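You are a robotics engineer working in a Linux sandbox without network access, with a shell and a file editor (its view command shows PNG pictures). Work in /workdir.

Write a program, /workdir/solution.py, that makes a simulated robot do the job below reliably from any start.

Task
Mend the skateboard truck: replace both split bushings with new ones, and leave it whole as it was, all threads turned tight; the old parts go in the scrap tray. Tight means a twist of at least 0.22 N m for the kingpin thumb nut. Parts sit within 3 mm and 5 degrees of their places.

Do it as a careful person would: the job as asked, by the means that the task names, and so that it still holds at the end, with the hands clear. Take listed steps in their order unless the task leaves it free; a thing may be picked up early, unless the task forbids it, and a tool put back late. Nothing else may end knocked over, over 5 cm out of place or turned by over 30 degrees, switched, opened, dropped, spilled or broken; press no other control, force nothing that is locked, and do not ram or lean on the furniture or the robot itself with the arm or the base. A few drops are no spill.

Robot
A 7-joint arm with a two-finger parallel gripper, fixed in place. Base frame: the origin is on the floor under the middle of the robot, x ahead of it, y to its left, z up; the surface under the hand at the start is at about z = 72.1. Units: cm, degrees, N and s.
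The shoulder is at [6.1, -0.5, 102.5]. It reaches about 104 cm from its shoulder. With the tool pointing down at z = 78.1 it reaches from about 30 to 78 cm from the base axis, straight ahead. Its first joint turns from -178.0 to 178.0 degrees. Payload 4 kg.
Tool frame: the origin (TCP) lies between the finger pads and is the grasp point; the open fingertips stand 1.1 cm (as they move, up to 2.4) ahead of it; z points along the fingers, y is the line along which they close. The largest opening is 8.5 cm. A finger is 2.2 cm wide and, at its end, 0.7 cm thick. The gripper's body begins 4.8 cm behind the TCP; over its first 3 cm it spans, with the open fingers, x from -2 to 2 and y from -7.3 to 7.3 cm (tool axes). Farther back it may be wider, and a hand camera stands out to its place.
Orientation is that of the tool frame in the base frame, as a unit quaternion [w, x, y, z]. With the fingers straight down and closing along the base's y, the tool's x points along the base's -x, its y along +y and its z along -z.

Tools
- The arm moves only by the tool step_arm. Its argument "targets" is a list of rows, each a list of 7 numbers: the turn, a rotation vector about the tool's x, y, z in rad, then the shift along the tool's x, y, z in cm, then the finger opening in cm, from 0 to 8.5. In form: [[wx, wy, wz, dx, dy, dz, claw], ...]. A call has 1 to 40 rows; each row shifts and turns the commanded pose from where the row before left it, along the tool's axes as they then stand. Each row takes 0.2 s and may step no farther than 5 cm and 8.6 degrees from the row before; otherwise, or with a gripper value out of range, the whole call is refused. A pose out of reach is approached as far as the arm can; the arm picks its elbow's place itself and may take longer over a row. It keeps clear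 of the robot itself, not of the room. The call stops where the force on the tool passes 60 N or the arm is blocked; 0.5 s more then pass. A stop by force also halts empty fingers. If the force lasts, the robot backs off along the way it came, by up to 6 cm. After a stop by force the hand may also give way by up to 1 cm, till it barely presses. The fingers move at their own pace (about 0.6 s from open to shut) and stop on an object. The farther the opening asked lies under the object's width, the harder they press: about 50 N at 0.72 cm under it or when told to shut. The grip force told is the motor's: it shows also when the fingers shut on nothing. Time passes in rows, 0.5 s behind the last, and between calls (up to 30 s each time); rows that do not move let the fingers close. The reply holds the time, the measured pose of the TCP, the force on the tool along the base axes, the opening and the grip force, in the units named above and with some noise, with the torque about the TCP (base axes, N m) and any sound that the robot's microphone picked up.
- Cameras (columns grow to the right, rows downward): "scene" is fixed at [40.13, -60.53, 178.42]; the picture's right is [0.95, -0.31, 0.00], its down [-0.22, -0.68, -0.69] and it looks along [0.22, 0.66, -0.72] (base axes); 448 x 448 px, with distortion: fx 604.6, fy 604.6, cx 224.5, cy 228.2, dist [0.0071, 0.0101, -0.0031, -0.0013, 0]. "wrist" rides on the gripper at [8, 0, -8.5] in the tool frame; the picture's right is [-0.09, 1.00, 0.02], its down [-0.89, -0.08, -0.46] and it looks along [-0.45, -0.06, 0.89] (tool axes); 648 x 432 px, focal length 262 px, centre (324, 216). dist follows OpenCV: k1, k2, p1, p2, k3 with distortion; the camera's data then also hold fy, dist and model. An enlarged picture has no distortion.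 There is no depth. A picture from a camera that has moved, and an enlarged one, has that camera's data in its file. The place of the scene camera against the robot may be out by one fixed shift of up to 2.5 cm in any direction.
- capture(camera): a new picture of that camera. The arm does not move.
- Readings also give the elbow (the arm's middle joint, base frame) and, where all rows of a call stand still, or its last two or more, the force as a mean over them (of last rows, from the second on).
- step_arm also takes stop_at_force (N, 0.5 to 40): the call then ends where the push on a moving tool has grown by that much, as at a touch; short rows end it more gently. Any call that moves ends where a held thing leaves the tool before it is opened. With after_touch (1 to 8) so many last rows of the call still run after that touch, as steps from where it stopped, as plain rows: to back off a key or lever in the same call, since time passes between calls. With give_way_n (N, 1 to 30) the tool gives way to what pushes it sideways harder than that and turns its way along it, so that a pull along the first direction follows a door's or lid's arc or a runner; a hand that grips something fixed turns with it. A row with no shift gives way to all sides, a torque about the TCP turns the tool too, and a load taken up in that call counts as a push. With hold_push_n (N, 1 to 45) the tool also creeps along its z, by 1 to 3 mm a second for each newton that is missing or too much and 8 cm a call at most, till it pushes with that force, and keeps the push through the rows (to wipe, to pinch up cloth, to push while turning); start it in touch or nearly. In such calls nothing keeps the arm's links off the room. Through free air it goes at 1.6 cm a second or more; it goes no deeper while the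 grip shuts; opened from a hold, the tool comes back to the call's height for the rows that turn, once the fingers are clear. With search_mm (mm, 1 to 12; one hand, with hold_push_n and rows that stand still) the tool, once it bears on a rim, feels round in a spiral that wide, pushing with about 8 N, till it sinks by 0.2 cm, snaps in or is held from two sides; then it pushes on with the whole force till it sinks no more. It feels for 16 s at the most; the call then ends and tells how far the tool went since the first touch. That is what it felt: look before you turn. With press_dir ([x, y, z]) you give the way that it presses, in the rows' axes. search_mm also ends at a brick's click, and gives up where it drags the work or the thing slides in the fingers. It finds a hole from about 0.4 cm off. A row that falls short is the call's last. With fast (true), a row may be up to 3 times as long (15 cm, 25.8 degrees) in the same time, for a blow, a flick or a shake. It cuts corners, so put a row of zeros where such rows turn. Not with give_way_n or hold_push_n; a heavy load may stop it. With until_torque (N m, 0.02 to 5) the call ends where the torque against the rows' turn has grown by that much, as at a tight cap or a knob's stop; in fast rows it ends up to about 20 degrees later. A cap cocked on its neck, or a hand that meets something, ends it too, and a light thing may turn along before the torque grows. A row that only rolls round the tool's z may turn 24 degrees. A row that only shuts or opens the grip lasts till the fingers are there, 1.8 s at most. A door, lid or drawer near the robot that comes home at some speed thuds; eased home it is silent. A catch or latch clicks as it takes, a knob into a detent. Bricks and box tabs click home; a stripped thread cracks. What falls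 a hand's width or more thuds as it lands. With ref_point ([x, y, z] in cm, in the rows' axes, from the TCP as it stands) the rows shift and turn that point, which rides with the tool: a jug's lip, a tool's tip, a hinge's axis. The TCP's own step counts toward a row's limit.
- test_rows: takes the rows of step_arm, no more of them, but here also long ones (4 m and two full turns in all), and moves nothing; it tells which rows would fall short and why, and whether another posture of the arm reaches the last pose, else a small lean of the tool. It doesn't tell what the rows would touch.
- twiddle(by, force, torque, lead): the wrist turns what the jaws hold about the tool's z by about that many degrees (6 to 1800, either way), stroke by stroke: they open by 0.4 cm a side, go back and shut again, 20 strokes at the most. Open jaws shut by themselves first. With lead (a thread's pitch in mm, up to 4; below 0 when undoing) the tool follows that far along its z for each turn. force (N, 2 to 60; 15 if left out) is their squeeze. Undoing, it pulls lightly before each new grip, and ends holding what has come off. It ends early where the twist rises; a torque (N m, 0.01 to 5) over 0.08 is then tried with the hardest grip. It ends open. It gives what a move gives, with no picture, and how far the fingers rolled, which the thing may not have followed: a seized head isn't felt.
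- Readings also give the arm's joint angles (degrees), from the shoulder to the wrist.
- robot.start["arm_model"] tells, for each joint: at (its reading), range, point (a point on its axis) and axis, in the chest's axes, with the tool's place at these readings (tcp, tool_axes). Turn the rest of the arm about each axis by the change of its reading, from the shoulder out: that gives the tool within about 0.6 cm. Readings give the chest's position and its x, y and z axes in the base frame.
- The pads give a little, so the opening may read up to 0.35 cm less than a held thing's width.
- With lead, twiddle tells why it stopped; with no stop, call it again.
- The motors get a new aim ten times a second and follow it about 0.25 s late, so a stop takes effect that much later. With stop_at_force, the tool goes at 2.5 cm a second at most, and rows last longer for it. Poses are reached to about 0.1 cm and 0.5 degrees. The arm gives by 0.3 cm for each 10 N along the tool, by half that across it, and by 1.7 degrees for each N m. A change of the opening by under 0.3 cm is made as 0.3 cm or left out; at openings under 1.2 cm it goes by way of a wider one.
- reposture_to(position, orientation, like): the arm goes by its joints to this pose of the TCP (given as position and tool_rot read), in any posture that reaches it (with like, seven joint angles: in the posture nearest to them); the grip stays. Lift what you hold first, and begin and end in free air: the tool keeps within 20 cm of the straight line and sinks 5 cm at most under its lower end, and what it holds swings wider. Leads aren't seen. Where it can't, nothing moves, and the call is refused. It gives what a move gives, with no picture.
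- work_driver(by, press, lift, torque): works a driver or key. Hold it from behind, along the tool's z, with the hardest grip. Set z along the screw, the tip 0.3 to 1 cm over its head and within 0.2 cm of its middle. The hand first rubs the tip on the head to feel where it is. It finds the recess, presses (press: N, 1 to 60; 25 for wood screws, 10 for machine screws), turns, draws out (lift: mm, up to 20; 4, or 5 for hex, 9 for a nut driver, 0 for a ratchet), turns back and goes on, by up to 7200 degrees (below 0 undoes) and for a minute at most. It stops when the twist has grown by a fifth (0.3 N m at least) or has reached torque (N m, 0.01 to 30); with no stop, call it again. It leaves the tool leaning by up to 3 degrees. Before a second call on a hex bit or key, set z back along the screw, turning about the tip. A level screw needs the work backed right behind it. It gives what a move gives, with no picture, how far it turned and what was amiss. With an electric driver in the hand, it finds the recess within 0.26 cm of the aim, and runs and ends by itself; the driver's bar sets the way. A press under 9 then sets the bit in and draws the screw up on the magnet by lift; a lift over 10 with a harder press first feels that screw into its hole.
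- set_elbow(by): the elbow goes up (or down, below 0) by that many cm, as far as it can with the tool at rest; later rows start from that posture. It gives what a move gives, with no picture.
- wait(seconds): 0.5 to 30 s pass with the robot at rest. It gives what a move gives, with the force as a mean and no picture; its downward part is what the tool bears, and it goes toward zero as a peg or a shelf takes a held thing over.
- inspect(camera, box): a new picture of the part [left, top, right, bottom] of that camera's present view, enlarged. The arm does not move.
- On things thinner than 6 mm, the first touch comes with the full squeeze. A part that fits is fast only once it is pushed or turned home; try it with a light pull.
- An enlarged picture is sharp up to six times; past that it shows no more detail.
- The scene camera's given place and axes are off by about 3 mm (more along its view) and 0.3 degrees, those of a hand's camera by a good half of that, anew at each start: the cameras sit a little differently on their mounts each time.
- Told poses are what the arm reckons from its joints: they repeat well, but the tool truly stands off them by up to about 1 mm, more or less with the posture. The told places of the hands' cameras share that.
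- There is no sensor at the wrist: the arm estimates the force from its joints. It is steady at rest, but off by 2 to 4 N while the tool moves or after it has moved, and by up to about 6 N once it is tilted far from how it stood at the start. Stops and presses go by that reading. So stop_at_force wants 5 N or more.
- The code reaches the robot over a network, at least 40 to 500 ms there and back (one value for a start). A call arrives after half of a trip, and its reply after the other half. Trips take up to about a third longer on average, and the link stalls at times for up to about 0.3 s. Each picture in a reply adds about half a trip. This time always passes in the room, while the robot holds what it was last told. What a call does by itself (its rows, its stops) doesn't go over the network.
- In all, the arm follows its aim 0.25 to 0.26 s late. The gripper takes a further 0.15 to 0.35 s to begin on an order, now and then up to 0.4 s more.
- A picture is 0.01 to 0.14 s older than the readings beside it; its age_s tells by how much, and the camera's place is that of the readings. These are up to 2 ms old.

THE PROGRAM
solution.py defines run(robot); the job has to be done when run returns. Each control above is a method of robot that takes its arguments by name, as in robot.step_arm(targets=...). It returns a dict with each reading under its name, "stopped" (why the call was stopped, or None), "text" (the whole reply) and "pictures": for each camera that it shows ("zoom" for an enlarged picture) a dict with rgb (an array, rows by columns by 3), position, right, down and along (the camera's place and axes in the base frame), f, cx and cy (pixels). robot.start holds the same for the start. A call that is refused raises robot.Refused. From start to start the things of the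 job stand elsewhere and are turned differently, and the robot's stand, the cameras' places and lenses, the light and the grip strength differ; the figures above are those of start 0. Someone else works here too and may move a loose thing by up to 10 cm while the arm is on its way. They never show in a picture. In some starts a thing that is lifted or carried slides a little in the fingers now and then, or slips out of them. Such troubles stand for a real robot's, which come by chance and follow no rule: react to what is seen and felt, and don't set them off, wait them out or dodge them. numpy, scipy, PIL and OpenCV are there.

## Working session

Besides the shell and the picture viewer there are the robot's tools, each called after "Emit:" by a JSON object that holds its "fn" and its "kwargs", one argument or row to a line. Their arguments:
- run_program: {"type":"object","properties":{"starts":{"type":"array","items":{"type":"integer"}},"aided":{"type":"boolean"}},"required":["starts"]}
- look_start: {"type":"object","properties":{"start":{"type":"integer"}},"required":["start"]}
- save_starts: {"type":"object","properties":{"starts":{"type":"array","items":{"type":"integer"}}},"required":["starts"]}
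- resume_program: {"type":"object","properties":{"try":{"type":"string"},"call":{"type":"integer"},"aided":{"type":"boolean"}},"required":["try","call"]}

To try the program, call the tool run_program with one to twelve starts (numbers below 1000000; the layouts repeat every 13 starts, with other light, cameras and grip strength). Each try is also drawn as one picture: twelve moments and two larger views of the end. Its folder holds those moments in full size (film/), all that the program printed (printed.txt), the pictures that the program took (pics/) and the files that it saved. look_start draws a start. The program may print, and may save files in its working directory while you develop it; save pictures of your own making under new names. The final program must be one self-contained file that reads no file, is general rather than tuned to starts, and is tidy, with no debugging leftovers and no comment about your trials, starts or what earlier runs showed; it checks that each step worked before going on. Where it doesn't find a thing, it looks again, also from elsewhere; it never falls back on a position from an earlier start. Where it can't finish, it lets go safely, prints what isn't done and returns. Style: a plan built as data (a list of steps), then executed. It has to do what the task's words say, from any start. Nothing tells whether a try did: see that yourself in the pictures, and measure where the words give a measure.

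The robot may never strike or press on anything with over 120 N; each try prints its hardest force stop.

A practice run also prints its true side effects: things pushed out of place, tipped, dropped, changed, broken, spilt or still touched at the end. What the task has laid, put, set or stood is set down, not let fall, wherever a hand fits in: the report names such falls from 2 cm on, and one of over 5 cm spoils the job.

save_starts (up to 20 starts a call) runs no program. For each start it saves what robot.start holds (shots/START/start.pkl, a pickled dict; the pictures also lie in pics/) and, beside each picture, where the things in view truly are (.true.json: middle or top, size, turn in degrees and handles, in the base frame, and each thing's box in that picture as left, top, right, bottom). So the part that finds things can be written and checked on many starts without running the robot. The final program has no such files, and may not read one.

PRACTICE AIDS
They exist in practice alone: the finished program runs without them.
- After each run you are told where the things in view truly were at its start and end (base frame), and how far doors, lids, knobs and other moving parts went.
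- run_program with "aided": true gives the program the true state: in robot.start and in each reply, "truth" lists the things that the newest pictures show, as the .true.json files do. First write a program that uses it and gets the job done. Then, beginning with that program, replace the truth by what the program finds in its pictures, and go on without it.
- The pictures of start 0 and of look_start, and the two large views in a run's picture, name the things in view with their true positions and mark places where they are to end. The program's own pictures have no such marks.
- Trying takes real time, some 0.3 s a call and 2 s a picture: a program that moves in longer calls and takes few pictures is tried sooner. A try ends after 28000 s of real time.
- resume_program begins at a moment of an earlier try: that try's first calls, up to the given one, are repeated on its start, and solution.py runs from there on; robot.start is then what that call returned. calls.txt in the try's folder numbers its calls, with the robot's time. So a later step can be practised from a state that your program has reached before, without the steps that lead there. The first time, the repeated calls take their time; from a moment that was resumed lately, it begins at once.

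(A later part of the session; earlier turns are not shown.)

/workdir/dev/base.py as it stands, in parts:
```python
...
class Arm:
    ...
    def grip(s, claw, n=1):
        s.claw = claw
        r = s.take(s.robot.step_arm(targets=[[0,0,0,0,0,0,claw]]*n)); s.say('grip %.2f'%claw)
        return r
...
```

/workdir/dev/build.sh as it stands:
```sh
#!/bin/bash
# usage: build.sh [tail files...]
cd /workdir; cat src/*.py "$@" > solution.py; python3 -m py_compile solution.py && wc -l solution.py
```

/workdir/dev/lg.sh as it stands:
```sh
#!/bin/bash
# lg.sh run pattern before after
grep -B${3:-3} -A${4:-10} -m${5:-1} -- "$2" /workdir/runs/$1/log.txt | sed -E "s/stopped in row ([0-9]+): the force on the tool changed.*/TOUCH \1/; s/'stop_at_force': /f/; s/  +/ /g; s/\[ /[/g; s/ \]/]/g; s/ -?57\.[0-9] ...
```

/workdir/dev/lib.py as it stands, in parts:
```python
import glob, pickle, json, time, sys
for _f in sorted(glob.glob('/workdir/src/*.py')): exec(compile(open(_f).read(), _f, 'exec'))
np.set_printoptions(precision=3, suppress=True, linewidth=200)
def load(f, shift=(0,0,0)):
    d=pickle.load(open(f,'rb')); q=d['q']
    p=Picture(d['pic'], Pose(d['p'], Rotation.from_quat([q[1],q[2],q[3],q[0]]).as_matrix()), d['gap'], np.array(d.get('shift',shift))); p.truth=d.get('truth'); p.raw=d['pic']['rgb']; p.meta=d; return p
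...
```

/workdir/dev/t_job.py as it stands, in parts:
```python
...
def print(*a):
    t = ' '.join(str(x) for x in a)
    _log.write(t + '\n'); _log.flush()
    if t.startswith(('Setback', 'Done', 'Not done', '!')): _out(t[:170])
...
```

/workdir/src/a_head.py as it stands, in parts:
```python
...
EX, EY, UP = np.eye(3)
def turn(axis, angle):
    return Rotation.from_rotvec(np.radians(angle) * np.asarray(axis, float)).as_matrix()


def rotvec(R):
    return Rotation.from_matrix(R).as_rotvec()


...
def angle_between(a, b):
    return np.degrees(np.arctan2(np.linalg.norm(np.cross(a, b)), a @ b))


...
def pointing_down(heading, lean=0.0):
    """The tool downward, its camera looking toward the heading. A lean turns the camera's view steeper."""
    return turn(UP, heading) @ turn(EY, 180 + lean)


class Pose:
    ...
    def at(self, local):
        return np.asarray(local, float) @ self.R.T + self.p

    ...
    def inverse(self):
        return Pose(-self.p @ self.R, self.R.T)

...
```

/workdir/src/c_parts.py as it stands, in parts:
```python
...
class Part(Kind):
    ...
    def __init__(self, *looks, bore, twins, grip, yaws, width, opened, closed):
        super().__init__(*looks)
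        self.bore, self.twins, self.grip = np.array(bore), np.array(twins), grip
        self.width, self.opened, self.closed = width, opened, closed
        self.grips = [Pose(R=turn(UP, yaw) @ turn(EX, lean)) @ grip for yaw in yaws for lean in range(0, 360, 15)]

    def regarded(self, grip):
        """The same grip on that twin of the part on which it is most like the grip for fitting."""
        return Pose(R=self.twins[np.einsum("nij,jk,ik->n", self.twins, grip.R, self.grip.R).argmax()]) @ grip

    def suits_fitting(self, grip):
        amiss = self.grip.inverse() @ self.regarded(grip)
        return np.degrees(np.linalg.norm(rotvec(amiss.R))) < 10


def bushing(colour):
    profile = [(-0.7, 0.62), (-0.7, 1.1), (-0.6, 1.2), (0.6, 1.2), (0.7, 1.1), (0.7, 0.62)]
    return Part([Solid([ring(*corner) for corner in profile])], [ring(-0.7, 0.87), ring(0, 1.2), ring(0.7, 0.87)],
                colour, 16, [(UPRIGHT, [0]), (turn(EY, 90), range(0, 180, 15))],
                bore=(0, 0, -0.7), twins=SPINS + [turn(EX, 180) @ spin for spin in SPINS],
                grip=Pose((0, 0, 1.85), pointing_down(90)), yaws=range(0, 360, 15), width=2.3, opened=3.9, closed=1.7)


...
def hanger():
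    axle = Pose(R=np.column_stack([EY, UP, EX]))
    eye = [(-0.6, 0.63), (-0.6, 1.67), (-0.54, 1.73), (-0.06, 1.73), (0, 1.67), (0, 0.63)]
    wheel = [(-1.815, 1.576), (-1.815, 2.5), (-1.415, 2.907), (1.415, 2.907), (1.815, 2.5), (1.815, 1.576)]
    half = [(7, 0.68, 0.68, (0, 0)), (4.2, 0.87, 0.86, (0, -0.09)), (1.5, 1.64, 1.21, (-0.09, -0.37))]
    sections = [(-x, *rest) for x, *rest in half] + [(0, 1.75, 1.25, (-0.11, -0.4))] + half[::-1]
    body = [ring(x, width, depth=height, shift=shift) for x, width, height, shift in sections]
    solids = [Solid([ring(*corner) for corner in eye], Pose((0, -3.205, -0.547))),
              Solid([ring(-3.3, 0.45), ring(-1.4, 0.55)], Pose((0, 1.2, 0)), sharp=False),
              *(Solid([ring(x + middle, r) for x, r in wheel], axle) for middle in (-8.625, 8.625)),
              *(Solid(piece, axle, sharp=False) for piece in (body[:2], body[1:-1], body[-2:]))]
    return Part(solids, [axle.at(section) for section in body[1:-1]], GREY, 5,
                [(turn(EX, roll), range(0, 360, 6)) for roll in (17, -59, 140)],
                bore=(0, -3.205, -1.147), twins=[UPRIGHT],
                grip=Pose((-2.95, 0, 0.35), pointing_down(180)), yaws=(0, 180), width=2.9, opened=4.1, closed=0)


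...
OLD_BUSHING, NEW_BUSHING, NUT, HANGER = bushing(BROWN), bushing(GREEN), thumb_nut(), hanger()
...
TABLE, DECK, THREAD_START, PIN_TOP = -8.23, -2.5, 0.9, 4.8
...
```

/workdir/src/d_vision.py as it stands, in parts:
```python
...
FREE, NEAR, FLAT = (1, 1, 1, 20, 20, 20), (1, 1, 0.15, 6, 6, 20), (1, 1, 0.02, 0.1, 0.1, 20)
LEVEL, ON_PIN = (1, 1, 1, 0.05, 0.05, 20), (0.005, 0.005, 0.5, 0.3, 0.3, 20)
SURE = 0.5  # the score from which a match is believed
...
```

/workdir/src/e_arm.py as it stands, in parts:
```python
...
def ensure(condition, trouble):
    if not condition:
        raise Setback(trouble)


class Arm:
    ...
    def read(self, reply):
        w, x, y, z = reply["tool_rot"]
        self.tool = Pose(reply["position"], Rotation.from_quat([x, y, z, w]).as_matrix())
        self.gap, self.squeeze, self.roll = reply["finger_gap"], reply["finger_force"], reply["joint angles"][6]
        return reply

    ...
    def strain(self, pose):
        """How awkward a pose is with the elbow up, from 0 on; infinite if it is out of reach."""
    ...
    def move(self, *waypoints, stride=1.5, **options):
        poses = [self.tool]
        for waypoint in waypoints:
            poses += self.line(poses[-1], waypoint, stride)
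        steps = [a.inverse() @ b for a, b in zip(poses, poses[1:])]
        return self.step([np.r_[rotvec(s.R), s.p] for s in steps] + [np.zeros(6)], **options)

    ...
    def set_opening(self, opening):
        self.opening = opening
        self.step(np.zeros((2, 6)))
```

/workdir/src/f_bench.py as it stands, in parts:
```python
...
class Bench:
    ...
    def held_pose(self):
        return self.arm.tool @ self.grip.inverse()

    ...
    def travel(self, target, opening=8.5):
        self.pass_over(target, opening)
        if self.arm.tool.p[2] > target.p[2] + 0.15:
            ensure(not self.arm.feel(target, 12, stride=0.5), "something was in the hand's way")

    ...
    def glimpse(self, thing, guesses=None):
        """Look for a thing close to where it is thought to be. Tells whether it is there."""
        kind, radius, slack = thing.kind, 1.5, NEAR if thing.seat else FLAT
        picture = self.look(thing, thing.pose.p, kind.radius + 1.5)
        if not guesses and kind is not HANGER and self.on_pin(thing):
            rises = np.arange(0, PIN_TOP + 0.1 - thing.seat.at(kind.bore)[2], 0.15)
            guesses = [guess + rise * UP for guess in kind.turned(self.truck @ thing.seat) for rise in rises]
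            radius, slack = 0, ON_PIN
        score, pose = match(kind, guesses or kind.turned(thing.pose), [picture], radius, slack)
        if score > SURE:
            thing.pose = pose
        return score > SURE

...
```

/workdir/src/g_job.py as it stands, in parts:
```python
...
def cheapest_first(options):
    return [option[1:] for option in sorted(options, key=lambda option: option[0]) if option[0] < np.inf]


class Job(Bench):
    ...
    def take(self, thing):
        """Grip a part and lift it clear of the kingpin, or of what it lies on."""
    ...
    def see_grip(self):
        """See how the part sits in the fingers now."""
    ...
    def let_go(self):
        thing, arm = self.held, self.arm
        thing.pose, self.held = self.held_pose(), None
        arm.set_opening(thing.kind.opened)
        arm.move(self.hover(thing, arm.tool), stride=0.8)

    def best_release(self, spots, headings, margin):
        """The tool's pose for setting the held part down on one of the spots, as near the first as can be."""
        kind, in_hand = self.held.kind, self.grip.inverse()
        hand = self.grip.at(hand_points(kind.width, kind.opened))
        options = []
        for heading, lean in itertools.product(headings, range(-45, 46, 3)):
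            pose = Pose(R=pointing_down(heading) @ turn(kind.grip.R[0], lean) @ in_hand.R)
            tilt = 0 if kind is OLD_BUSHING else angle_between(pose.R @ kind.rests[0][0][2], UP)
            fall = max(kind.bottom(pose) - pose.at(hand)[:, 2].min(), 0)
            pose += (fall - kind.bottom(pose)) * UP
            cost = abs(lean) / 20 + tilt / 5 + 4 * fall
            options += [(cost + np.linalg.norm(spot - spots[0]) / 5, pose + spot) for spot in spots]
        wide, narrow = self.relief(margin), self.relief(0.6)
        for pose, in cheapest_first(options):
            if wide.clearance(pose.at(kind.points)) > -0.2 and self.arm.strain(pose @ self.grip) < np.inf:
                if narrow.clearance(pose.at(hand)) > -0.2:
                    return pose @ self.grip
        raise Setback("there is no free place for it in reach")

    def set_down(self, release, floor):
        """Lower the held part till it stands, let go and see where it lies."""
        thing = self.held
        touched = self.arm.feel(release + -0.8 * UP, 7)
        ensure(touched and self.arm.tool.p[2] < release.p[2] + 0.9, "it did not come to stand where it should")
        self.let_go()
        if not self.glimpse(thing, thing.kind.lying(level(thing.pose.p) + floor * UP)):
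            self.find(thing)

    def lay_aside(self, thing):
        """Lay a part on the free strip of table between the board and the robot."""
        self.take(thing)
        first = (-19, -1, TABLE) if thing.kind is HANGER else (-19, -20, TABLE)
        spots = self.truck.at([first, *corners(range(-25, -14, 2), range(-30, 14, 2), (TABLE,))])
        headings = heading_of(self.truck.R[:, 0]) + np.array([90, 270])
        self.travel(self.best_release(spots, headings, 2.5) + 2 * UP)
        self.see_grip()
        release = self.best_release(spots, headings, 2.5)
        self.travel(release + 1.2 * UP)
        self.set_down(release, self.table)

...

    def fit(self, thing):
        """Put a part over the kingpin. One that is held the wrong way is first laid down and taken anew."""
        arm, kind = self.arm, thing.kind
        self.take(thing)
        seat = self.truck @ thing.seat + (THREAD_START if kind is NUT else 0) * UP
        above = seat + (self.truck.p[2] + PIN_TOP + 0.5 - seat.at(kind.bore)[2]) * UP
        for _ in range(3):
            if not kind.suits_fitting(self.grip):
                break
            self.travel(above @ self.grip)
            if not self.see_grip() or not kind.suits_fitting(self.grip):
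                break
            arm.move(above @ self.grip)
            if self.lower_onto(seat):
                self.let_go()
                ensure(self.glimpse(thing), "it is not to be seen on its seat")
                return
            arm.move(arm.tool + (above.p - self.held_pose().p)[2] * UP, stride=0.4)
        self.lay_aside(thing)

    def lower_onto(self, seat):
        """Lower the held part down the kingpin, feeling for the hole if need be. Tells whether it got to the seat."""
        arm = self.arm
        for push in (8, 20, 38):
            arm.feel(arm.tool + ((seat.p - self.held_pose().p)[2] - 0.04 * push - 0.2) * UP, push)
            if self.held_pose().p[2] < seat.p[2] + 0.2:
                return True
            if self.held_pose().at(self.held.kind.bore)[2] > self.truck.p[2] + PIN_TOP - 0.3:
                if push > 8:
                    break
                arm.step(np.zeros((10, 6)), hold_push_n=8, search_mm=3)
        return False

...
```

View /tmp/a.png

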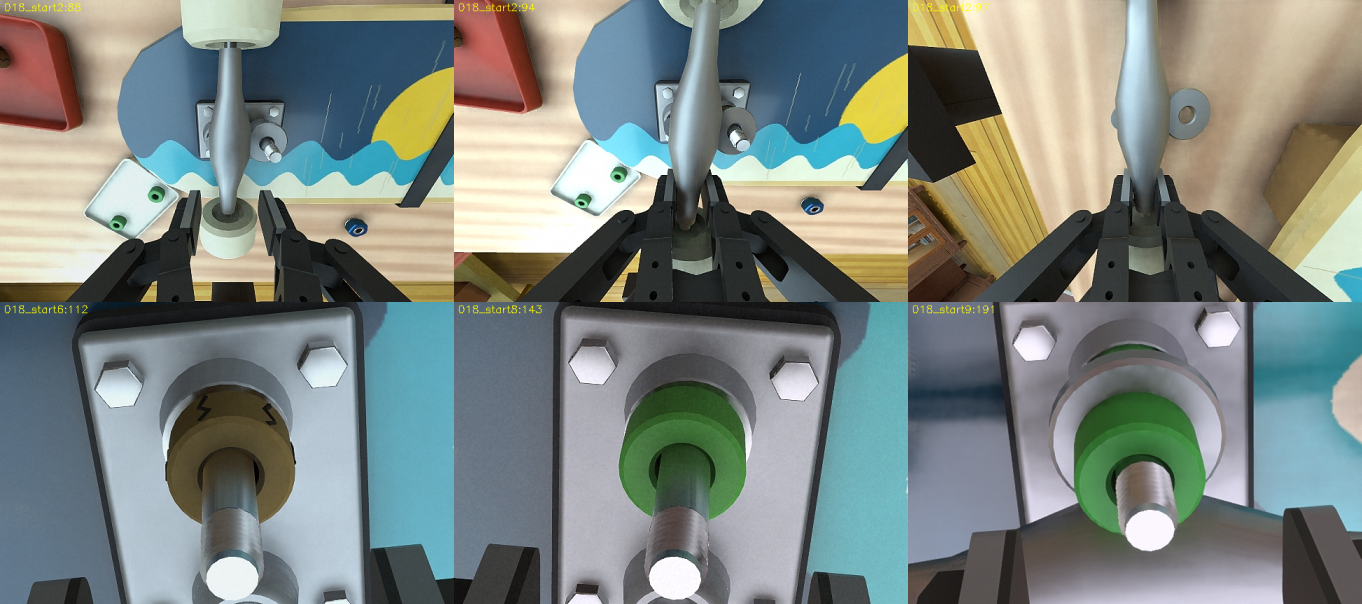

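```bash
cd /workdir && cat > dev/t_x.py <<'EOF'


def run(robot):
    arm = Arm.__new__(Arm); arm.robot = robot; arm.read(robot.start)
    for o in (3.3, 2.95, 2.65, 2.35, 2.05, 1.7):
        arm.set_opening(o); a = (arm.gap, arm.squeeze)
        robot.wait(seconds=3); arm.set_opening(o)
        print(o, a, arm.gap, arm.squeeze)
EOF
dev/build.sh dev/t_x.py; grep -n "finger_force\|grip" shots/2/*.txt 2>/dev/null | head -3; ls shots/2; python3 -c "
import pickle; d=pickle.load(open('shots/2/start.pkl','rb')); print(d.keys()); print(d['text'][:1500])"
```

```text
1185 solution.py
pics
start.pkl
dict_keys(['stopped', 'text', 'time', 'position', 'tool_rot', 'ft_force', 'wrist_torque', 'finger_gap', 'finger_force', 'joint angles', 'elbow', 'chest position', 'chest axes', 'pictures', 'arm_model'])
time: 0.0
position: [36.0, 29.95, 110.87]
tool_rot: [0.0, 0.0, 1.0, 0.0]
ft_force: [0.1, -0.1, -0.1]
wrist_torque: [0.01, -0.01, -0.01]
finger_gap: 8.51
finger_force: 0.0
joint angles: [45.1, 15.1, 0.6, 77.3, -0.2, 87.6, 135.4]
elbow: [14.11, 7.41, 143.09]
chest position: [0.02, -0.01, 102.49]
chest axes: [[1.0, 0.0, 0.0], [0.0, 1.0, 0.0], [0.0, 0.0, 1.0]]
```

Emit:
{"fn": "resume_program", "kwargs": {
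  "try": "018_start2",
  "call": 147,
  "aided": true
}}

```text
start 2: the program ran to its end; ended at 605 s after 18 calls; force stops 0; side effects: truck hanger is still touched; picture: runs/019_start2/film.png
truly, at the start (base frame, cm): barrel bushing middle [54.7, 20.1, 72.6], turned -16.0 degrees; wheeled truck hanger middle [71.5, -0.4, 82.1], turned -92.0 degrees; barrel bushing middle [60.3, 12.1, 72.6], turned 99.0 degrees; kingpin thumb nut middle [71.4, -2.6, 84.1], turned -92.0 degrees; split bushing middle [71.4, -2.6, 82.4], turned -92.0 degrees; scrap tray inside top [77.9, 25.5, 71.9], turned -101.0 degrees
truly, at the end (base frame, cm): barrel bushing middle [71.4, -2.6, 80.4], turned -62.0 degrees; wheeled truck hanger middle [53.0, 0.7, 73.9], turned -1.0 degrees; barrel bushing middle [60.3, 12.1, 72.6], turned 99.0 degrees; kingpin thumb nut middle [51.5, -21.7, 72.4], turned 85.0 degrees; split bushing middle [76.7, 26.3, 72.6], turned -10.0 degrees; split bushing middle [80.0, 21.4, 72.6], turned 20.0 degrees; scrap tray inside top [78.0, 25.5, 71.9], turned -101.0 degrees; spares tray middle [58.4, 17.0, 72.1], turned -46.0 degrees; scrap tray middle [78.0, 25.5, 73.0], turned -101.0 degrees; truck leaflet middle [96.9, 3.9, 84.7], turned -92.0 degrees
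3.3 (3.28, 0.0) 3.28 0.1
2.95 (3.04, 2.1) 3.04 2.4
2.65 (3.04, 40.3) 3.04 39.8
2.35 (2.65, 30.5) 2.65 30.3
2.05 (2.32, 25.2) 2.32 25.3
1.7 (2.32, 74.2) 2.29 73.9
```

```bash
cd /workdir && cat > dev/ed.py <<'EOF'
import glob
def sub(a, b, n=1):
    fs=[f for f in sorted(glob.glob('/workdir/src/*.py')) if a in open(f).read()]
    assert fs, a
    if n: assert sum(open(f).read().count(a) for f in fs)==n, (a, fs)
    for f in fs:
        s=open(f).read(); open(f,'w').write(s.replace(a,b))
def swap(start, end, new):
    """replace from start up to (not including) end"""
    fs=[f for f in sorted(glob.glob('/workdir/src/*.py')) if start in open(f).read()]; assert len(fs)==1,(start,fs)
    s=open(fs[0]).read(); i=s.index(start); j=s.index(end,i+1) if end else len(s)
    open(fs[0],'w').write(s[:i]+new+s[j:])
EOF
python3 - <<'EOF'
exec(open('/workdir/dev/ed.py').read())
sub('''        self.grips = [Pose(R=turn(UP, yaw) @ turn(EX, lean)) @ grip for yaw in yaws for lean in range(0, 360, 15)]
''','''        self.grips = [Pose(R=turn(UP, yaw) @ turn(EX, lean)) @ grip @ Pose(R=turn(UP, flip))
                      for yaw in yaws for lean in range(0, 360, 15) for flip in (0, 180)]
''')
sub('yaws=range(0, 360, 15)','yaws=range(0, 180, 15)',2)
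sub('''        amiss = self.grip.inverse() @ self.regarded(grip)
        return np.degrees(np.linalg.norm(rotvec(amiss.R))) < 10
''','''        grip = self.regarded(grip)
        return angle_between(grip.z, -UP) < 10 and np.linalg.norm(grip.p - self.grip.p) < 2
''')
sub('grip=Pose((-2.95, 0, 0.35), pointing_down(180)), yaws=(0, 180), width=2.9, opened=4.1, closed=0)','grip=Pose((-8.625, -2.25, 0.9), pointing_down(270)), yaws=(0, 180), width=3.6, opened=5, closed=0)')
sub('(0.005, 0.005, 0.5, 0.3, 0.3, 20)','(0.03, 0.03, 0.5, 0.3, 0.3, 20)')
sub('radius, slack = 0, ON_PIN','radius, slack = 0.14, ON_PIN')
sub('pointing_down(heading) @ turn(kind.grip.R[0], lean) @ in_hand.R','pointing_down(heading, lean) @ in_hand.R')
sub('release + -0.8 * UP, 7','release + -1.6 * UP, 7')
sub('''(-19, -1, TABLE) if thing.kind is HANGER else (-19, -20, TABLE)''','''(-18, -4, TABLE) if thing.kind is HANGER else (-21, -21, TABLE)''')
sub('np.array([90, 270])','np.array([180, 90, 270])')
swap('    def fit(self, thing):','    def lower_onto','''    def fit(self, thing):
        """Put a part over the kingpin. One that is held the wrong way is first laid down and taken anew."""
        arm, kind = self.arm, thing.kind
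        self.take(thing)
        start = THREAD_START if kind is NUT else 0
        seats = [self.truck @ thing.seat @ Pose(start * UP, turn(UP, yaw)) for yaw in ((0,) if kind is HANGER else (0, 180))]
        lift = (PIN_TOP + 0.5 - start - thing.seat.at(kind.bore)[2]) * UP
        for _ in range(3):
            options = cheapest_first((arm.strain(seat @ self.grip + lift) + i, seat) for i, seat in enumerate(seats))
            if not options or not kind.suits_fitting(self.grip):
                break
            seat, = options[0]
            self.travel(seat @ self.grip + lift)
            if not self.see_grip():
                break
            if angle_between(self.held_pose().z, UP) > 3:
                continue
            arm.move(seat @ self.grip + lift)
            if self.lower_onto(seat):
                self.let_go()
                ensure(self.glimpse(thing), "it is not to be seen on its seat")
                return
            arm.move(arm.tool + (seat.p + lift - self.held_pose().p)[2] * UP, stride=0.4)
        self.lay_aside(thing)

''')
EOF
dev/build.sh dev/t_log.py dev/t_job.py; dev/lg.sh 018_start9 "STEP fit the new upper" 0 14;  dev/lg.sh 018_start8 "STEP fit the new lower" 0 14 | tail -7
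```

```text
1254 solution.py
STEP fit the new upper bushing call 156
 .157 r15 t551 [57.06 43.82 81.12] J7 -47 [0.3 -0.3] F [-0.5, -0.1, -0.9] gap 3.84 0.1 
 .158 r10{f12} t554 [57.06 43.82 76.85] J7 -46 [0.2 0.4] F [-1.0, 0.0, -0.7] gap 3.84 0.0 
 M glimpse NEW_BUSHING [159] 0.05 [58.2 42.01 72.4] yaw -0.1 z [-1.1 0.3] | truck [-11.69 24.09 -7.08] yaw -5.2 z [-1. 0.4] | err [-0.2 0.81 0.1] y71.0 t0
 .160 r14 t558 [53.14 39.56 89.61] J7 8 [18.4 15.9] F [-0.5, 0.4, -1.2] gap 8.53 0.2 
 .162 r6 t561 [50.72 42.06 82.22] J7 3 [18.6 15.1] F [0.0, -0.7, 1.2] gap 8.53 0.1 
 .164 r8 t564 [58.23 32.59 85.36] J7 15 [19. 15.2] F [-0.9, 0.4, 1.7] gap 8.53 0.1 
 M sightings NEW_BUSHING [165, 163] 0.52 [58.36 41.13 72.28] yaw 0.1 z [-4.7 2.4] | truck [-11.61 23.19 -7.19] yaw -5.0 z [-4.4 2.8] | err [-0.04 -0.07 -0.02] y71.0 t0
 .166 r5 t567 [55.15 37.04 84.15] J7 8 [19. 14.9] F [-0.6, -0.2, 2.0] gap 8.53 0.1 
 M glimpse SPARES_TRAY [167] 0.73 [59.17 40.77 71.24] yaw -46.3 z [-0. 0.] | truck [-10.83 22.76 -8.24] yaw -51.5 z [-0. 0.] | err [-0.03 -0.13 -0.56] y-46.0 t0
 .168 r7 t570 [58.12 41.28 81.25] J7 7 [4.8 -2.7] F [-1.6, -0.3, -0.5] gap 3.88 0.1 
 .169 r11{f12} t573 [57.97 41.28 76.71] J7 7 [4.6 -1.9] F [-0.9, -0.9, -0.1] gap 3.88 0.1 
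 M glimpse NEW_BUSHING [170] 0.77 [58.41 41.11 72.32] yaw -0.4 z [-0.3 0.6] | truck [-11.56 23.16 -7.16] yaw -5.6 z [-0.2 0.6] | err [0.01 -0.09 0.02] y71.0 t0
 .171 r2 t575 [58.04 41.32 76.75] J7 6 [4.9 -2.6] F [-1.4, -1.0, -0.3] gap 3.88 0.2 
 .172 r14{f10} t579 [58.18 41.19 74.29] J7 7 [4.3 -2.4] F [-1.1, -0.3, 0.8] gap 3.88 0.1 
 .134 r5{f40} t465 [58.85 34.34 77.41] J7 -53 [0.5 -0.3] F [-0.3, 0.6, -1.0] gap 2.41 37.7 
 M see_grip NEW_BUSHING [135] 0.86 [58.85 34.32 74.95] yaw 60.0 z [-0.4 0.1] | hand [0.02 -0. 2.46] yaw -90.2 z [-0.1 -0.2] | err [0.05 -0.08 0.05] y-119.0 t0
 .136 r33 t473 [65.79 5.64 90.14] J7 -81 [-0.2 -0.2] F [-3.0, 1.2, 2.3] gap 2.41 36.9 
 .137 r3{f12} t474 [65.68 5.63 89.48] J7 -81 [-0.2 -0.2] F [-0.8, 1.2, 3.4] gap 2.41 37.3 
 M see_grip NEW_BUSHING [138] 0.85 [65.65 5.66 87.] yaw -1.3 z [0. -0.2] | hand [0.03 -0.02 2.48] yaw -90.2 z [-0.2 -0.5] | err [-0.05 -0.04 0.1] y180.0 t1
 .139 r2 t476 [65.66 5.65 89.45] J7 -81 [-0. -0.6] F [-0.7, 0.2, 1.0] gap 2.41 36.8 
 .140 r30{f8} t483 [65.69 5.6 84.27] J7 -80 [-0. -0.6] F [-0.2, 0.7, 3.2] gap 2.41 37.4 TOUCH 29
```

Emit:
{"fn": "run_program", "kwargs": {
  "starts": [1,2,3,4,6,8,9,11],
  "aided": true
}}

```text
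start 1: the program ran to its end; ended at 1170 s after 317 calls; force stops 0; side effects: none; picture: runs/020_start1/film.png
truly, at the start (base frame, cm): barrel bushing middle [24.2, 61.7, 72.6], turned 2.0 degrees; wheeled truck hanger middle [50.7, 43.5, 82.1], turned -52.0 degrees; barrel bushing middle [24.3, 55.4, 72.6], turned 55.0 degrees; kingpin thumb nut middle [52.0, 41.8, 84.4], turned -150.0 degrees; split bushing middle [52.0, 41.8, 82.5], turned -52.0 degrees; scrap tray inside top [37.2, 68.3, 71.9], turned -38.0 degrees; spares tray middle [25.2, 58.2, 72.1], turned -66.0 degrees
truly, at the end (base frame, cm): barrel bushing middle [52.1, 41.8, 82.5], turned -124.0 degrees; wheeled truck hanger middle [50.7, 43.5, 82.1], turned -52.0 degrees; kingpin thumb nut middle [52.0, 41.8, 84.1], turned -130.0 degrees; split bushing middle [38.1, 66.2, 72.6], turned 96.0 degrees; split bushing middle [37.7, 69.9, 72.6], turned 67.0 degrees; scrap tray inside top [37.2, 68.4, 71.9], turned -37.0 degrees; spares tray middle [25.2, 58.2, 72.1], turned -66.0 degrees
Setback (fit the hanger): it does not lie still
Done: both bushings are replaced, the nut is tight and the old ones lie in the scrap tray.

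start 2: the program ran to its end; ended at 778 s after 272 calls; force stops 0; side effects: none; picture: runs/020_start2/film.png
truly, at the start (base frame, cm): barrel bushing middle [54.7, 20.1, 72.6], turned -16.0 degrees; wheeled truck hanger middle [71.5, -0.4, 82.1], turned -92.0 degrees; barrel bushing middle [60.3, 12.1, 72.6], turned 99.0 degrees; kingpin thumb nut middle [71.4, -2.6, 84.1], turned -92.0 degrees; split bushing middle [71.4, -2.6, 82.4], turned -92.0 degrees; scrap tray inside top [77.9, 25.5, 71.9], turned -101.0 degrees
truly, at the end (base frame, cm): barrel bushing middle [71.4, -2.6, 80.4], turned -63.0 degrees; wheeled truck hanger middle [52.4, -5.7, 73.9], turned 177.0 degrees; barrel bushing middle [60.3, 12.1, 72.6], turned 99.0 degrees; kingpin thumb nut middle [49.7, -22.6, 72.4], turned 178.0 degrees; split bushing middle [76.5, 26.3, 72.6], turned 20.0 degrees; split bushing middle [80.1, 26.2, 72.6], turned 18.0 degrees; scrap tray inside top [78.0, 25.5, 71.9], turned -101.0 degrees; spares tray middle [58.4, 17.0, 72.1], turned -46.0 degrees; truck leaflet middle [96.9, 3.9, 84.7], turned -92.0 degrees; scrap tray middle [78.0, 25.5, 73.0], turned -101.0 degrees
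Not done: fit the hanger; fit the new upper bushing; set the thumb nut on the thread; turn the thumb nut tight; check on the scrap tray; check that the upper split bushin

start 3: the program ran to its end; ended at 447 s after 135 calls; force stops 0; side effects: none; picture: runs/020_start3/film.png
truly, at the start (base frame, cm): barrel bushing middle [59.5, 25.8, 73.2], turned -173.0 degrees; wheeled truck hanger middle [69.3, 1.1, 82.7], turned -92.0 degrees; barrel bushing middle [55.0, 21.2, 73.2], turned -12.0 degrees; kingpin thumb nut middle [69.2, -1.1, 84.9], turned 168.0 degrees; split bushing middle [69.2, -1.1, 81.1], turned -92.0 degrees; split bushing middle [69.2, -1.1, 83.1], turned -92.0 degrees; scrap tray inside top [82.8, 25.9, 72.5], turned -89.0 degrees; spares tray middle [59.0, 24.0, 72.7], turned -137.0 degrees
truly, at the end (base frame, cm): barrel bushing middle [59.5, 25.8, 73.2], turned -173.0 degrees; wheeled truck hanger middle [46.1, -5.3, 74.6], turned -92.0 degrees; barrel bushing middle [55.0, 21.2, 73.2], turned -12.0 degrees; kingpin thumb nut middle [47.7, -21.4, 73.1], turned -107.0 degrees; split bushing middle [45.7, -16.3, 72.8], turned -92.0 degrees; split bushing middle [81.5, 26.3, 73.2], turned -11.0 degrees; scrap tray inside top [82.9, 25.9, 72.5], turned -89.0 degrees; spares tray middle [59.0, 24.0, 72.7], turned -137.0 degrees; truck leaflet middle [91.8, -6.5, 85.4], turned -93.0 degrees
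Setback (scrap the lower split bushing): there is no free place for it in reach
Setback (scrap the lower split bushing): there is no free place for it in reach
Setback (scrap the lower split bushing): there is no free place for it in reach
Setback (scrap the lower split bushing): there is no free place for it in reach
Setback (scrap the lower split bushing): there is no free place for it in reach
Setback (scrap the lower split bushing): there is no free place for it in reach
Setback (scrap the lower split bushing): there is no free place for it in reach
Setback (scrap the lower split bushing): there is no free place for it in reach
Not done: scrap the lower split bushing; fit the new lower bushing; fit the hanger; fit the new upper bushing; set the thumb nut on the thread; turn the thumb nut tight;

start 4: the program ran to its end; ended at 848 s after 252 calls; force stops 0; side effects: none; picture: runs/020_start4/film.png
truly, at the start (base frame, cm): barrel bushing middle [69.2, -6.9, 73.1], turned 162.0 degrees; wheeled truck hanger middle [61.0, -30.7, 82.6], turned -134.0 degrees; barrel bushing middle [68.0, -11.7, 73.1], turned -3.0 degrees; kingpin thumb nut middle [59.5, -32.3, 84.9], turned 117.0 degrees; split bushing middle [59.5, -32.3, 83.0], turned -134.0 degrees; scrap tray inside top [80.9, -20.9, 72.4], turned -114.0 degrees
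truly, at the end (base frame, cm): wheeled truck hanger middle [61.0, -30.7, 82.6], turned -134.0 degrees; barrel bushing middle [59.5, -32.3, 83.0], turned -129.0 degrees; kingpin thumb nut middle [59.5, -32.3, 84.6], turned 117.0 degrees; split bushing middle [78.9, -20.5, 73.1], turned -15.0 degrees; split bushing middle [82.5, -21.2, 73.1], turned -46.0 degrees; scrap tray inside top [81.0, -21.0, 72.4], turned -114.0 degrees; spares tray middle [70.5, -10.0, 72.6], turned -98.0 degrees; scrap tray middle [81.0, -21.0, 73.5], turned -114.0 degrees
Done: both bushings are replaced, the nut is tight and the old ones lie in the scrap tray.

start 6: the program ran to its end; ended at 680 s after 273 calls; force stops 0; side effects: none; picture: runs/020_start6/film.png
truly, at the start (base frame, cm): barrel bushing middle [31.0, 56.8, 72.2], turned -59.0 degrees; wheeled truck hanger middle [50.2, 50.7, 81.7], turned -46.0 degrees; barrel bushing middle [35.4, 54.2, 72.2], turned 65.0 degrees; kingpin thumb nut middle [51.8, 49.1, 83.7], turned -46.0 degrees; split bushing middle [51.8, 49.1, 80.0], turned -46.0 degrees; split bushing middle [51.8, 49.1, 82.0], turned -46.0 degrees; scrap tray inside top [39.7, 74.1, 71.5], turned -40.0 degrees
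truly, at the end (base frame, cm): barrel bushing middle [51.8, 49.0, 80.0], turned -151.0 degrees; wheeled truck hanger middle [40.9, 33.0, 73.5], turned -136.0 degrees; barrel bushing middle [35.4, 54.2, 72.2], turned 65.0 degrees; kingpin thumb nut middle [51.1, 19.5, 72.0], turned -151.0 degrees; split bushing middle [37.8, 73.0, 72.2], turned 68.0 degrees; split bushing middle [40.4, 75.5, 72.2], turned 36.0 degrees; scrap tray inside top [39.8, 74.2, 71.5], turned -40.0 degrees; spares tray middle [33.7, 57.7, 71.7], turned -44.0 degrees; scrap tray middle [39.8, 74.2, 72.6], turned -40.0 degrees
Not done: fit the hanger; fit the new upper bushing; set the thumb nut on the thread; turn the thumb nut tight; check on the scrap tray; check that the upper split bushin

start 8: the program ran to its end; ended at 1864 s after 904 calls; force stops 0; side effects: none; picture: runs/020_start8/film.png
truly, at the start (base frame, cm): barrel bushing middle [61.9, 40.0, 73.9], turned -86.0 degrees; wheeled truck hanger middle [65.7, 7.9, 83.4], turned -92.0 degrees; barrel bushing middle [58.8, 34.4, 73.9], turned -119.0 degrees; kingpin thumb nut middle [65.6, 5.7, 85.4], turned 38.0 degrees; split bushing middle [65.6, 5.7, 83.7], turned -92.0 degrees; scrap tray inside top [72.7, 30.9, 73.2], turned -93.0 degrees
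truly, at the end (base frame, cm): barrel bushing middle [61.9, 40.0, 73.9], turned -86.0 degrees; wheeled truck hanger middle [46.5, 2.2, 75.2], turned 178.0 degrees; barrel bushing middle [58.8, 34.4, 73.9], turned -119.0 degrees; kingpin thumb nut middle [44.2, -14.7, 73.7], turned 132.0 degrees; split bushing middle [72.7, 31.9, 73.9], turned 55.0 degrees; scrap tray inside top [72.7, 30.9, 73.2], turned -93.0 degrees; scrap tray middle [72.7, 30.9, 74.3], turned -93.0 degrees; truck leaflet middle [91.9, 4.5, 86.1], turned -92.0 degrees; spares tray middle [58.8, 39.1, 73.4], turned -115.0 degrees
Setback (scrap the lower split bushing): stopped in row 5: the held thing left the tool; the commanded pose is now the measured one
Setback (scrap the lower split bushing): a pose was out of reach
Setback (scrap the lower split bushing): a pose was out of reach
Setback (scrap the lower split bushing): a pose was out of reach
Setback (scrap the lower split bushing): a pose was out of reach
Setback (scrap the lower split bushing): a pose was out of reach
Setback (scrap the lower split bushing): a pose was out of reach
Setback (scrap the lower split bushing): a pose was out of reach
Not done: scrap the lower split bushing; fit the new lower bushing; fit the hanger; fit the new upper bushing; set the thumb nut on the thread; turn the thumb nut tight;

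start 9: the program ran to its end; ended at 774 s after 277 calls; force stops 0; side effects: none; picture: runs/020_start9/film.png
truly, at the start (base frame, cm): barrel bushing middle [57.1, 43.9, 72.3], turned 72.0 degrees; wheeled truck hanger middle [71.8, 21.3, 81.8], turned -85.0 degrees; barrel bushing middle [59.1, 37.2, 72.3], turned 126.0 degrees; kingpin thumb nut middle [72.0, 19.2, 83.9], turned -85.0 degrees; split bushing middle [72.0, 19.2, 80.2], turned -85.0 degrees; split bushing middle [72.0, 19.2, 82.2], turned -85.0 degrees; scrap tray inside top [76.8, 51.0, 71.6], turned -99.0 degrees
truly, at the end (base frame, cm): barrel bushing middle [72.0, 19.2, 80.2], turned 2.0 degrees; wheeled truck hanger middle [53.6, 13.5, 73.7], turned -175.0 degrees; barrel bushing middle [59.1, 37.2, 72.3], turned 126.0 degrees; kingpin thumb nut middle [53.0, -3.7, 72.2], turned 2.0 degrees; split bushing middle [76.4, 49.6, 72.3], turned 28.0 degrees; split bushing middle [78.4, 52.9, 72.3], turned 38.0 degrees; scrap tray inside top [77.0, 51.1, 71.6], turned -99.0 degrees; spares tray middle [59.2, 40.9, 71.8], turned -46.0 degrees
Not done: fit the hanger; fit the new upper bushing; set the thumb nut on the thread; turn the thumb nut tight; check on the scrap tray; check that the upper split bushin

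start 11: the program ran to its end; ended at 408 s after 136 calls; force stops 0; side effects: none; picture: runs/020_start11/film.png
truly, at the start (base frame, cm): barrel bushing middle [58.1, 18.6, 72.8], turned 32.0 degrees; wheeled truck hanger middle [65.4, -7.8, 82.3], turned -85.0 degrees; barrel bushing middle [62.9, 15.8, 72.8], turned 76.0 degrees; kingpin thumb nut middle [65.6, -10.0, 84.5], turned -175.0 degrees; split bushing middle [65.6, -10.0, 82.6], turned -85.0 degrees; scrap tray inside top [77.0, 18.2, 72.1], turned -119.0 degrees
truly, at the end (base frame, cm): barrel bushing middle [58.1, 18.6, 72.8], turned 32.0 degrees; wheeled truck hanger middle [49.0, -15.5, 74.1], turned 5.0 degrees; barrel bushing middle [62.9, 15.8, 72.8], turned 76.0 degrees; kingpin thumb nut middle [46.8, -32.9, 72.6], turned -85.0 degrees; split bushing middle [45.1, -37.9, 72.4], turned -85.0 degrees; split bushing middle [75.0, 17.1, 72.8], turned -15.0 degrees; scrap tray inside top [77.1, 18.3, 72.1], turned -119.0 degrees; spares tray middle [61.3, 16.7, 72.3], turned -71.0 degrees; truck leaflet middle [93.0, -13.6, 84.9], turned -81.0 degrees; scrap tray middle [77.1, 18.3, 73.2], turned -119.0 degrees
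Setback (scrap the lower split bushing): there is no free place for it in reach
Setback (scrap the lower split bushing): there is no free place for it in reach
Setback (scrap the lower split bushing): there is no free place for it in reach
Setback (scrap the lower split bushing): there is no free place for it in reach
Setback (scrap the lower split bushing): there is no free place for it in reach
Setback (scrap the lower split bushing): there is no free place for it in reach
Setback (scrap the lower split bushing): there is no free place for it in reach
Setback (scrap the lower split bushing): there is no free place for it in reach
Not done: scrap the lower split bushing; fit the new lower bushing; fit the hanger; fit the new upper bushing; set the thumb nut on the thread; turn the thumb nut tight;
```

```bash
cd /workdir && cat > dev/hg.sh <<'EOF'
#!/bin/bash
for d in /workdir/runs/$1_*; do echo $(basename $d); grep -B1 "see_grip ${2:-HANGER}" $d/log.txt | grep -v "^--" | sed -E 's/.*(gap [0-9. ]*).*/\n\1/; s/.*see_grip [A-Z_]* \[([0-9]*)\] ([0-9.]*).*\| hand (.*)\|.* (t[0-9]*)$/#\1 \2 \3 \4/; s/ +/ /g' | tr -d '\n' | sed 's/gap/\ngap/g' | head -${3:-6} | cut -c1-170; echo; done | grep -v '^$'
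EOF
chmod +x dev/hg.sh; dev/hg.sh 020 HANGER 5; dev/lg.sh 020_start2 "STEP fit the hanger" 0 20
```

```text
020_start1
gap 3.6 32.1 #96 0.64 [-8.58 -2.3 0.93] yaw 90.6 z [ -0.1 0.4 -57.3] t0#96 0.65 [-8.58 -2.3 0.94] yaw 90.6 z [ -0.1 0.5 -57.3] t0
gap 3.6 31.4 #99 0.58 [-8.64 -2.29 0.9 ] yaw 90.5 z [ -0.2 0.1 -57.3] t15#99 0.58 [-8.64 -2.3 0.91] yaw 90.4 z [ -0.2 -0.2 -57.3] t15
gap 3.6 32.1 #243 0.50 [-8.63 -2.23 0.95] yaw -90.0 z [ 0.3 -0.3 -57.3] t17#243 0.50 [-8.63 -2.23 0.95] yaw -90.0 z [ 0.3 -0.3 -57.3] t17
gap 3.6 31.9 #246 0.68 [-8.63 -2.25 0.92] yaw -90.0 z [ 0.3 -0.1 -57.3] t0
020_start11
gap 3.6 89.6 #94 0.76 [-8.61 -2.25 0.97] yaw -90.0 z [ -0.2 -0.2 -57.3] t0
gap 3.6 89.8 #97 0.80 [-8.58 -2.33 0.94] yaw -89.8 z [ -0.3 0.1 -57.3] t15
020_start2
gap 3.6 81.0 #93 0.73 [-8.57 -2.3 0.94] yaw 90.1 z [ 0.1 -0.2 -57.3] t0
gap 3.6 80.4 #96 0.77 [-8.61 -2.27 0.93] yaw 90.0 z [ 0.1 -0.2 -57.3] t9
gap 3.6 78.9 #143 0.71 [-8.64 -1.9 1.49] yaw 90.4 z [ -0.2 -15. -55.3] t17
gap 3.6 78.8 #145 0.74 [-8.61 -1.99 1.47] yaw 90.5 z [ -0.1 -14.9 -55.3] t15
020_start3
gap 3.6 61.2 #93 0.67 [-8.65 -2.24 0.95] yaw 90.1 z [ 0. 0.3 -57.3] t0
gap 3.6 61.4 #96 0.60 [-8.62 -2.27 0.97] yaw 90.0 z [ -0.1 0. -57.3] t18#96 0.60 [-8.62 -2.27 0.97] yaw 90.0 z [ -0.1 -0. -57.3] t18
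020_start4
gap 3.6 95.6 #96 0.71 [-8.68 -2.22 0.95] yaw 89.8 z [ 0.1 0.3 -57.3] t0
gap 3.6 95.9 #99 0.72 [-8.67 -2.32 0.92] yaw 89.8 z [ 0.1 3.9 -57.2] t8
gap 3.6 96.0 #159 0.76 [-8.58 -2.19 0.94] yaw -90.2 z [ 0.1 -0.5 -57.3] t17
gap 3.6 96.0 #162 0.73 [-8.59 -2.22 0.92] yaw -90.1 z [ -0.1 -0.6 -57.3] t0
020_start6
gap 3.6 86.1 #93 0.73 [-8.64 -2.27 0.93] yaw 89.9 z [ -0. 0.3 -57.3] t2
gap 3.6 85.2 #96 0.69 [-8.6 -2.27 0.94] yaw 90.0 z [ -0. 0. -57.3] t18
gap 3.6 86.5 #143 0.68 [8.64 2.41 0.34] yaw 89.8 z [ 0. -13.5 -55.7] t17
gap 3.6 86.5 #146 0.71 [8.66 2.39 0.37] yaw 89.9 z [ 0.1 -12.7 -55.9] t18
020_start8
gap 3.61 62.7 #93 0.70 [-8.66 -2.24 0.94] yaw 90.1 z [ 0.1 0.1 -57.3] t0
gap 3.61 62.8 #95 0.76 [-8.63 -2.21 0.89] yaw 90.0 z [ 0.1 -0.1 -57.3] t18
020_start9
gap 3.6 74.3 #98 0.70 [-8.61 -2.25 0.96] yaw 90.1 z [ -0.2 0.8 -57.3] t0
gap 3.6 74.2 #101 0.77 [-8.57 -2.28 0.96] yaw 90.0 z [ -0.2 0.5 -57.3] t15
gap 3.6 75.8 #148 0.72 [8.61 2.43 0.36] yaw 90.1 z [ 0.4 -14.3 -55.5] t16
gap 3.6 75.4 #150 0.76 [8.64 2.39 0.37] yaw 89.8 z [ 0.3 -14.6 -55.4] t18
STEP fit the hanger call 134
 .135 r15 t515 [51.17 2.95 81.58] J7 9 [1.9 -0.4] F [-0.4, 0.0, 0.0] gap 5.0 0.1 
 .136 r7{f12} t518 [51.2 2.92 78.84] J7 10 [1.8 -0.4] F [0.2, 0.5, 0.4] gap 5.0 0.0 
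 M glimpse HANGER [137] 0.71 [53.15 -5.84 74.43] yaw -93.2 z [-16.5 1.1 54.8] | truck [-18.12 -4.07 -5.31] yaw -90.6 z [-16.6 0.3 54.8] | err [0.95 -0.14 0.53] y177.0 t17
 .138 r2 t520 [51.31 2.94 78.77] J7 11 [1.8 -0.1] F [-0.1, 0.7, 0.4] gap 5.0 0.1 
 .139 r19{f10} t525 [51.42 2.9 75.21] J7 12 [1.8 -0.1] F [0.3, 0.1, 0.6] gap 5.0 0.1 
 .140 r2 t526 [51.32 2.91 75.26] J7 12 [1.9 -0.4] F [0.1, 0.2, 0.5] gap 5.0 0.0 
 .141 r2 t529 [51.31 2.91 75.26] J7 13 [1.9 -0.2] F [0.2, 0.1, 1.9] gap 3.6 78.9 
 .142 r5{f40} t531 [51.37 2.91 76.23] J7 12 [1.9 -0.] F [0.0, 0.6, -3.8] gap 3.6 78.9 
 M see_grip HANGER [143] 0.71 [53.15 -5.84 75.38] yaw -93.1 z [-16.9 1. 54.8] | hand [-8.64 -1.9 1.49] yaw 90.4 z [-0.2 -15. -55.3] | err [0.95 -0.14 0.58] y177.0 t17
 .144 r4 t533 [51.45 2.96 77.46] J7 11 [0.1 -0.2] F [0.0, -0.4, -2.5] gap 3.6 78.8 
 M see_grip HANGER [145] 0.74 [53.26 -5.77 76.61] yaw -93.3 z [-14.9 1.2 55.3] | hand [-8.61 -1.99 1.47] yaw 90.5 z [-0.1 -14.9 -55.3] | err [0.96 -0.17 0.51] y177.0 t15
 .146 r4 t536 [51.47 2.99 77.34] J7 12 [3. -0.3] F [0.6, 0.1, -2.1] gap 3.6 78.6 
 .147 r3{f12} t538 [51.43 2.89 76.33] J7 12 [2.9 -0.3] F [0.3, 0.2, -1.9] gap 3.6 78.7 
 .148 r15{f7} t540 [51.49 2.88 75.25] J7 14 [2.8 -0.1] F [-0.4, -1.0, -1.3] gap 3.6 78.8 TOUCH 8
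 .149 r2 t542 [51.39 2.96 75.22] J7 14 [2.8 0.1] F [0.1, 0.6, 0.6] gap 5.0 0.1 
 .150 r6 t544 [51.22 2.9 78.82] J7 12 [2.8 0.1] F [-1.0, -1.1, 0.4] gap 5.0 0.0 
 M glimpse HANGER [151] 0.71 [53.42 -5.75 74.41] yaw -92.8 z [-16.6 0.9 54.8] | truck [-17.85 -3.97 -5.32] yaw -90.2 z [-16.6 0.2 54.8] | err [0.92 -0.15 0.51] y177.0 t17
 .152 r3 t548 [51.47 3.01 81.56] J7 10 [2.1 -0.2] F [-0.4, -1.2, 0.2] gap 5.0 0.0 
 .153 r7{f12} t550 [51.44 3.01 78.79] J7 11 [1.6 -0.4] F [-0.7, 0.1, 0.8] gap 5.0 0.1 
 M glimpse HANGER [154] 0.70 [53.41 -5.77 74.43] yaw -92.8 z [-16.7 1. 54.8] | truck [-17.86 -3.99 -5.3] yaw -90.1 z [-16.7 0.2 54.8] | err [0.91 -0.17 0.53] y177.0 t17
```

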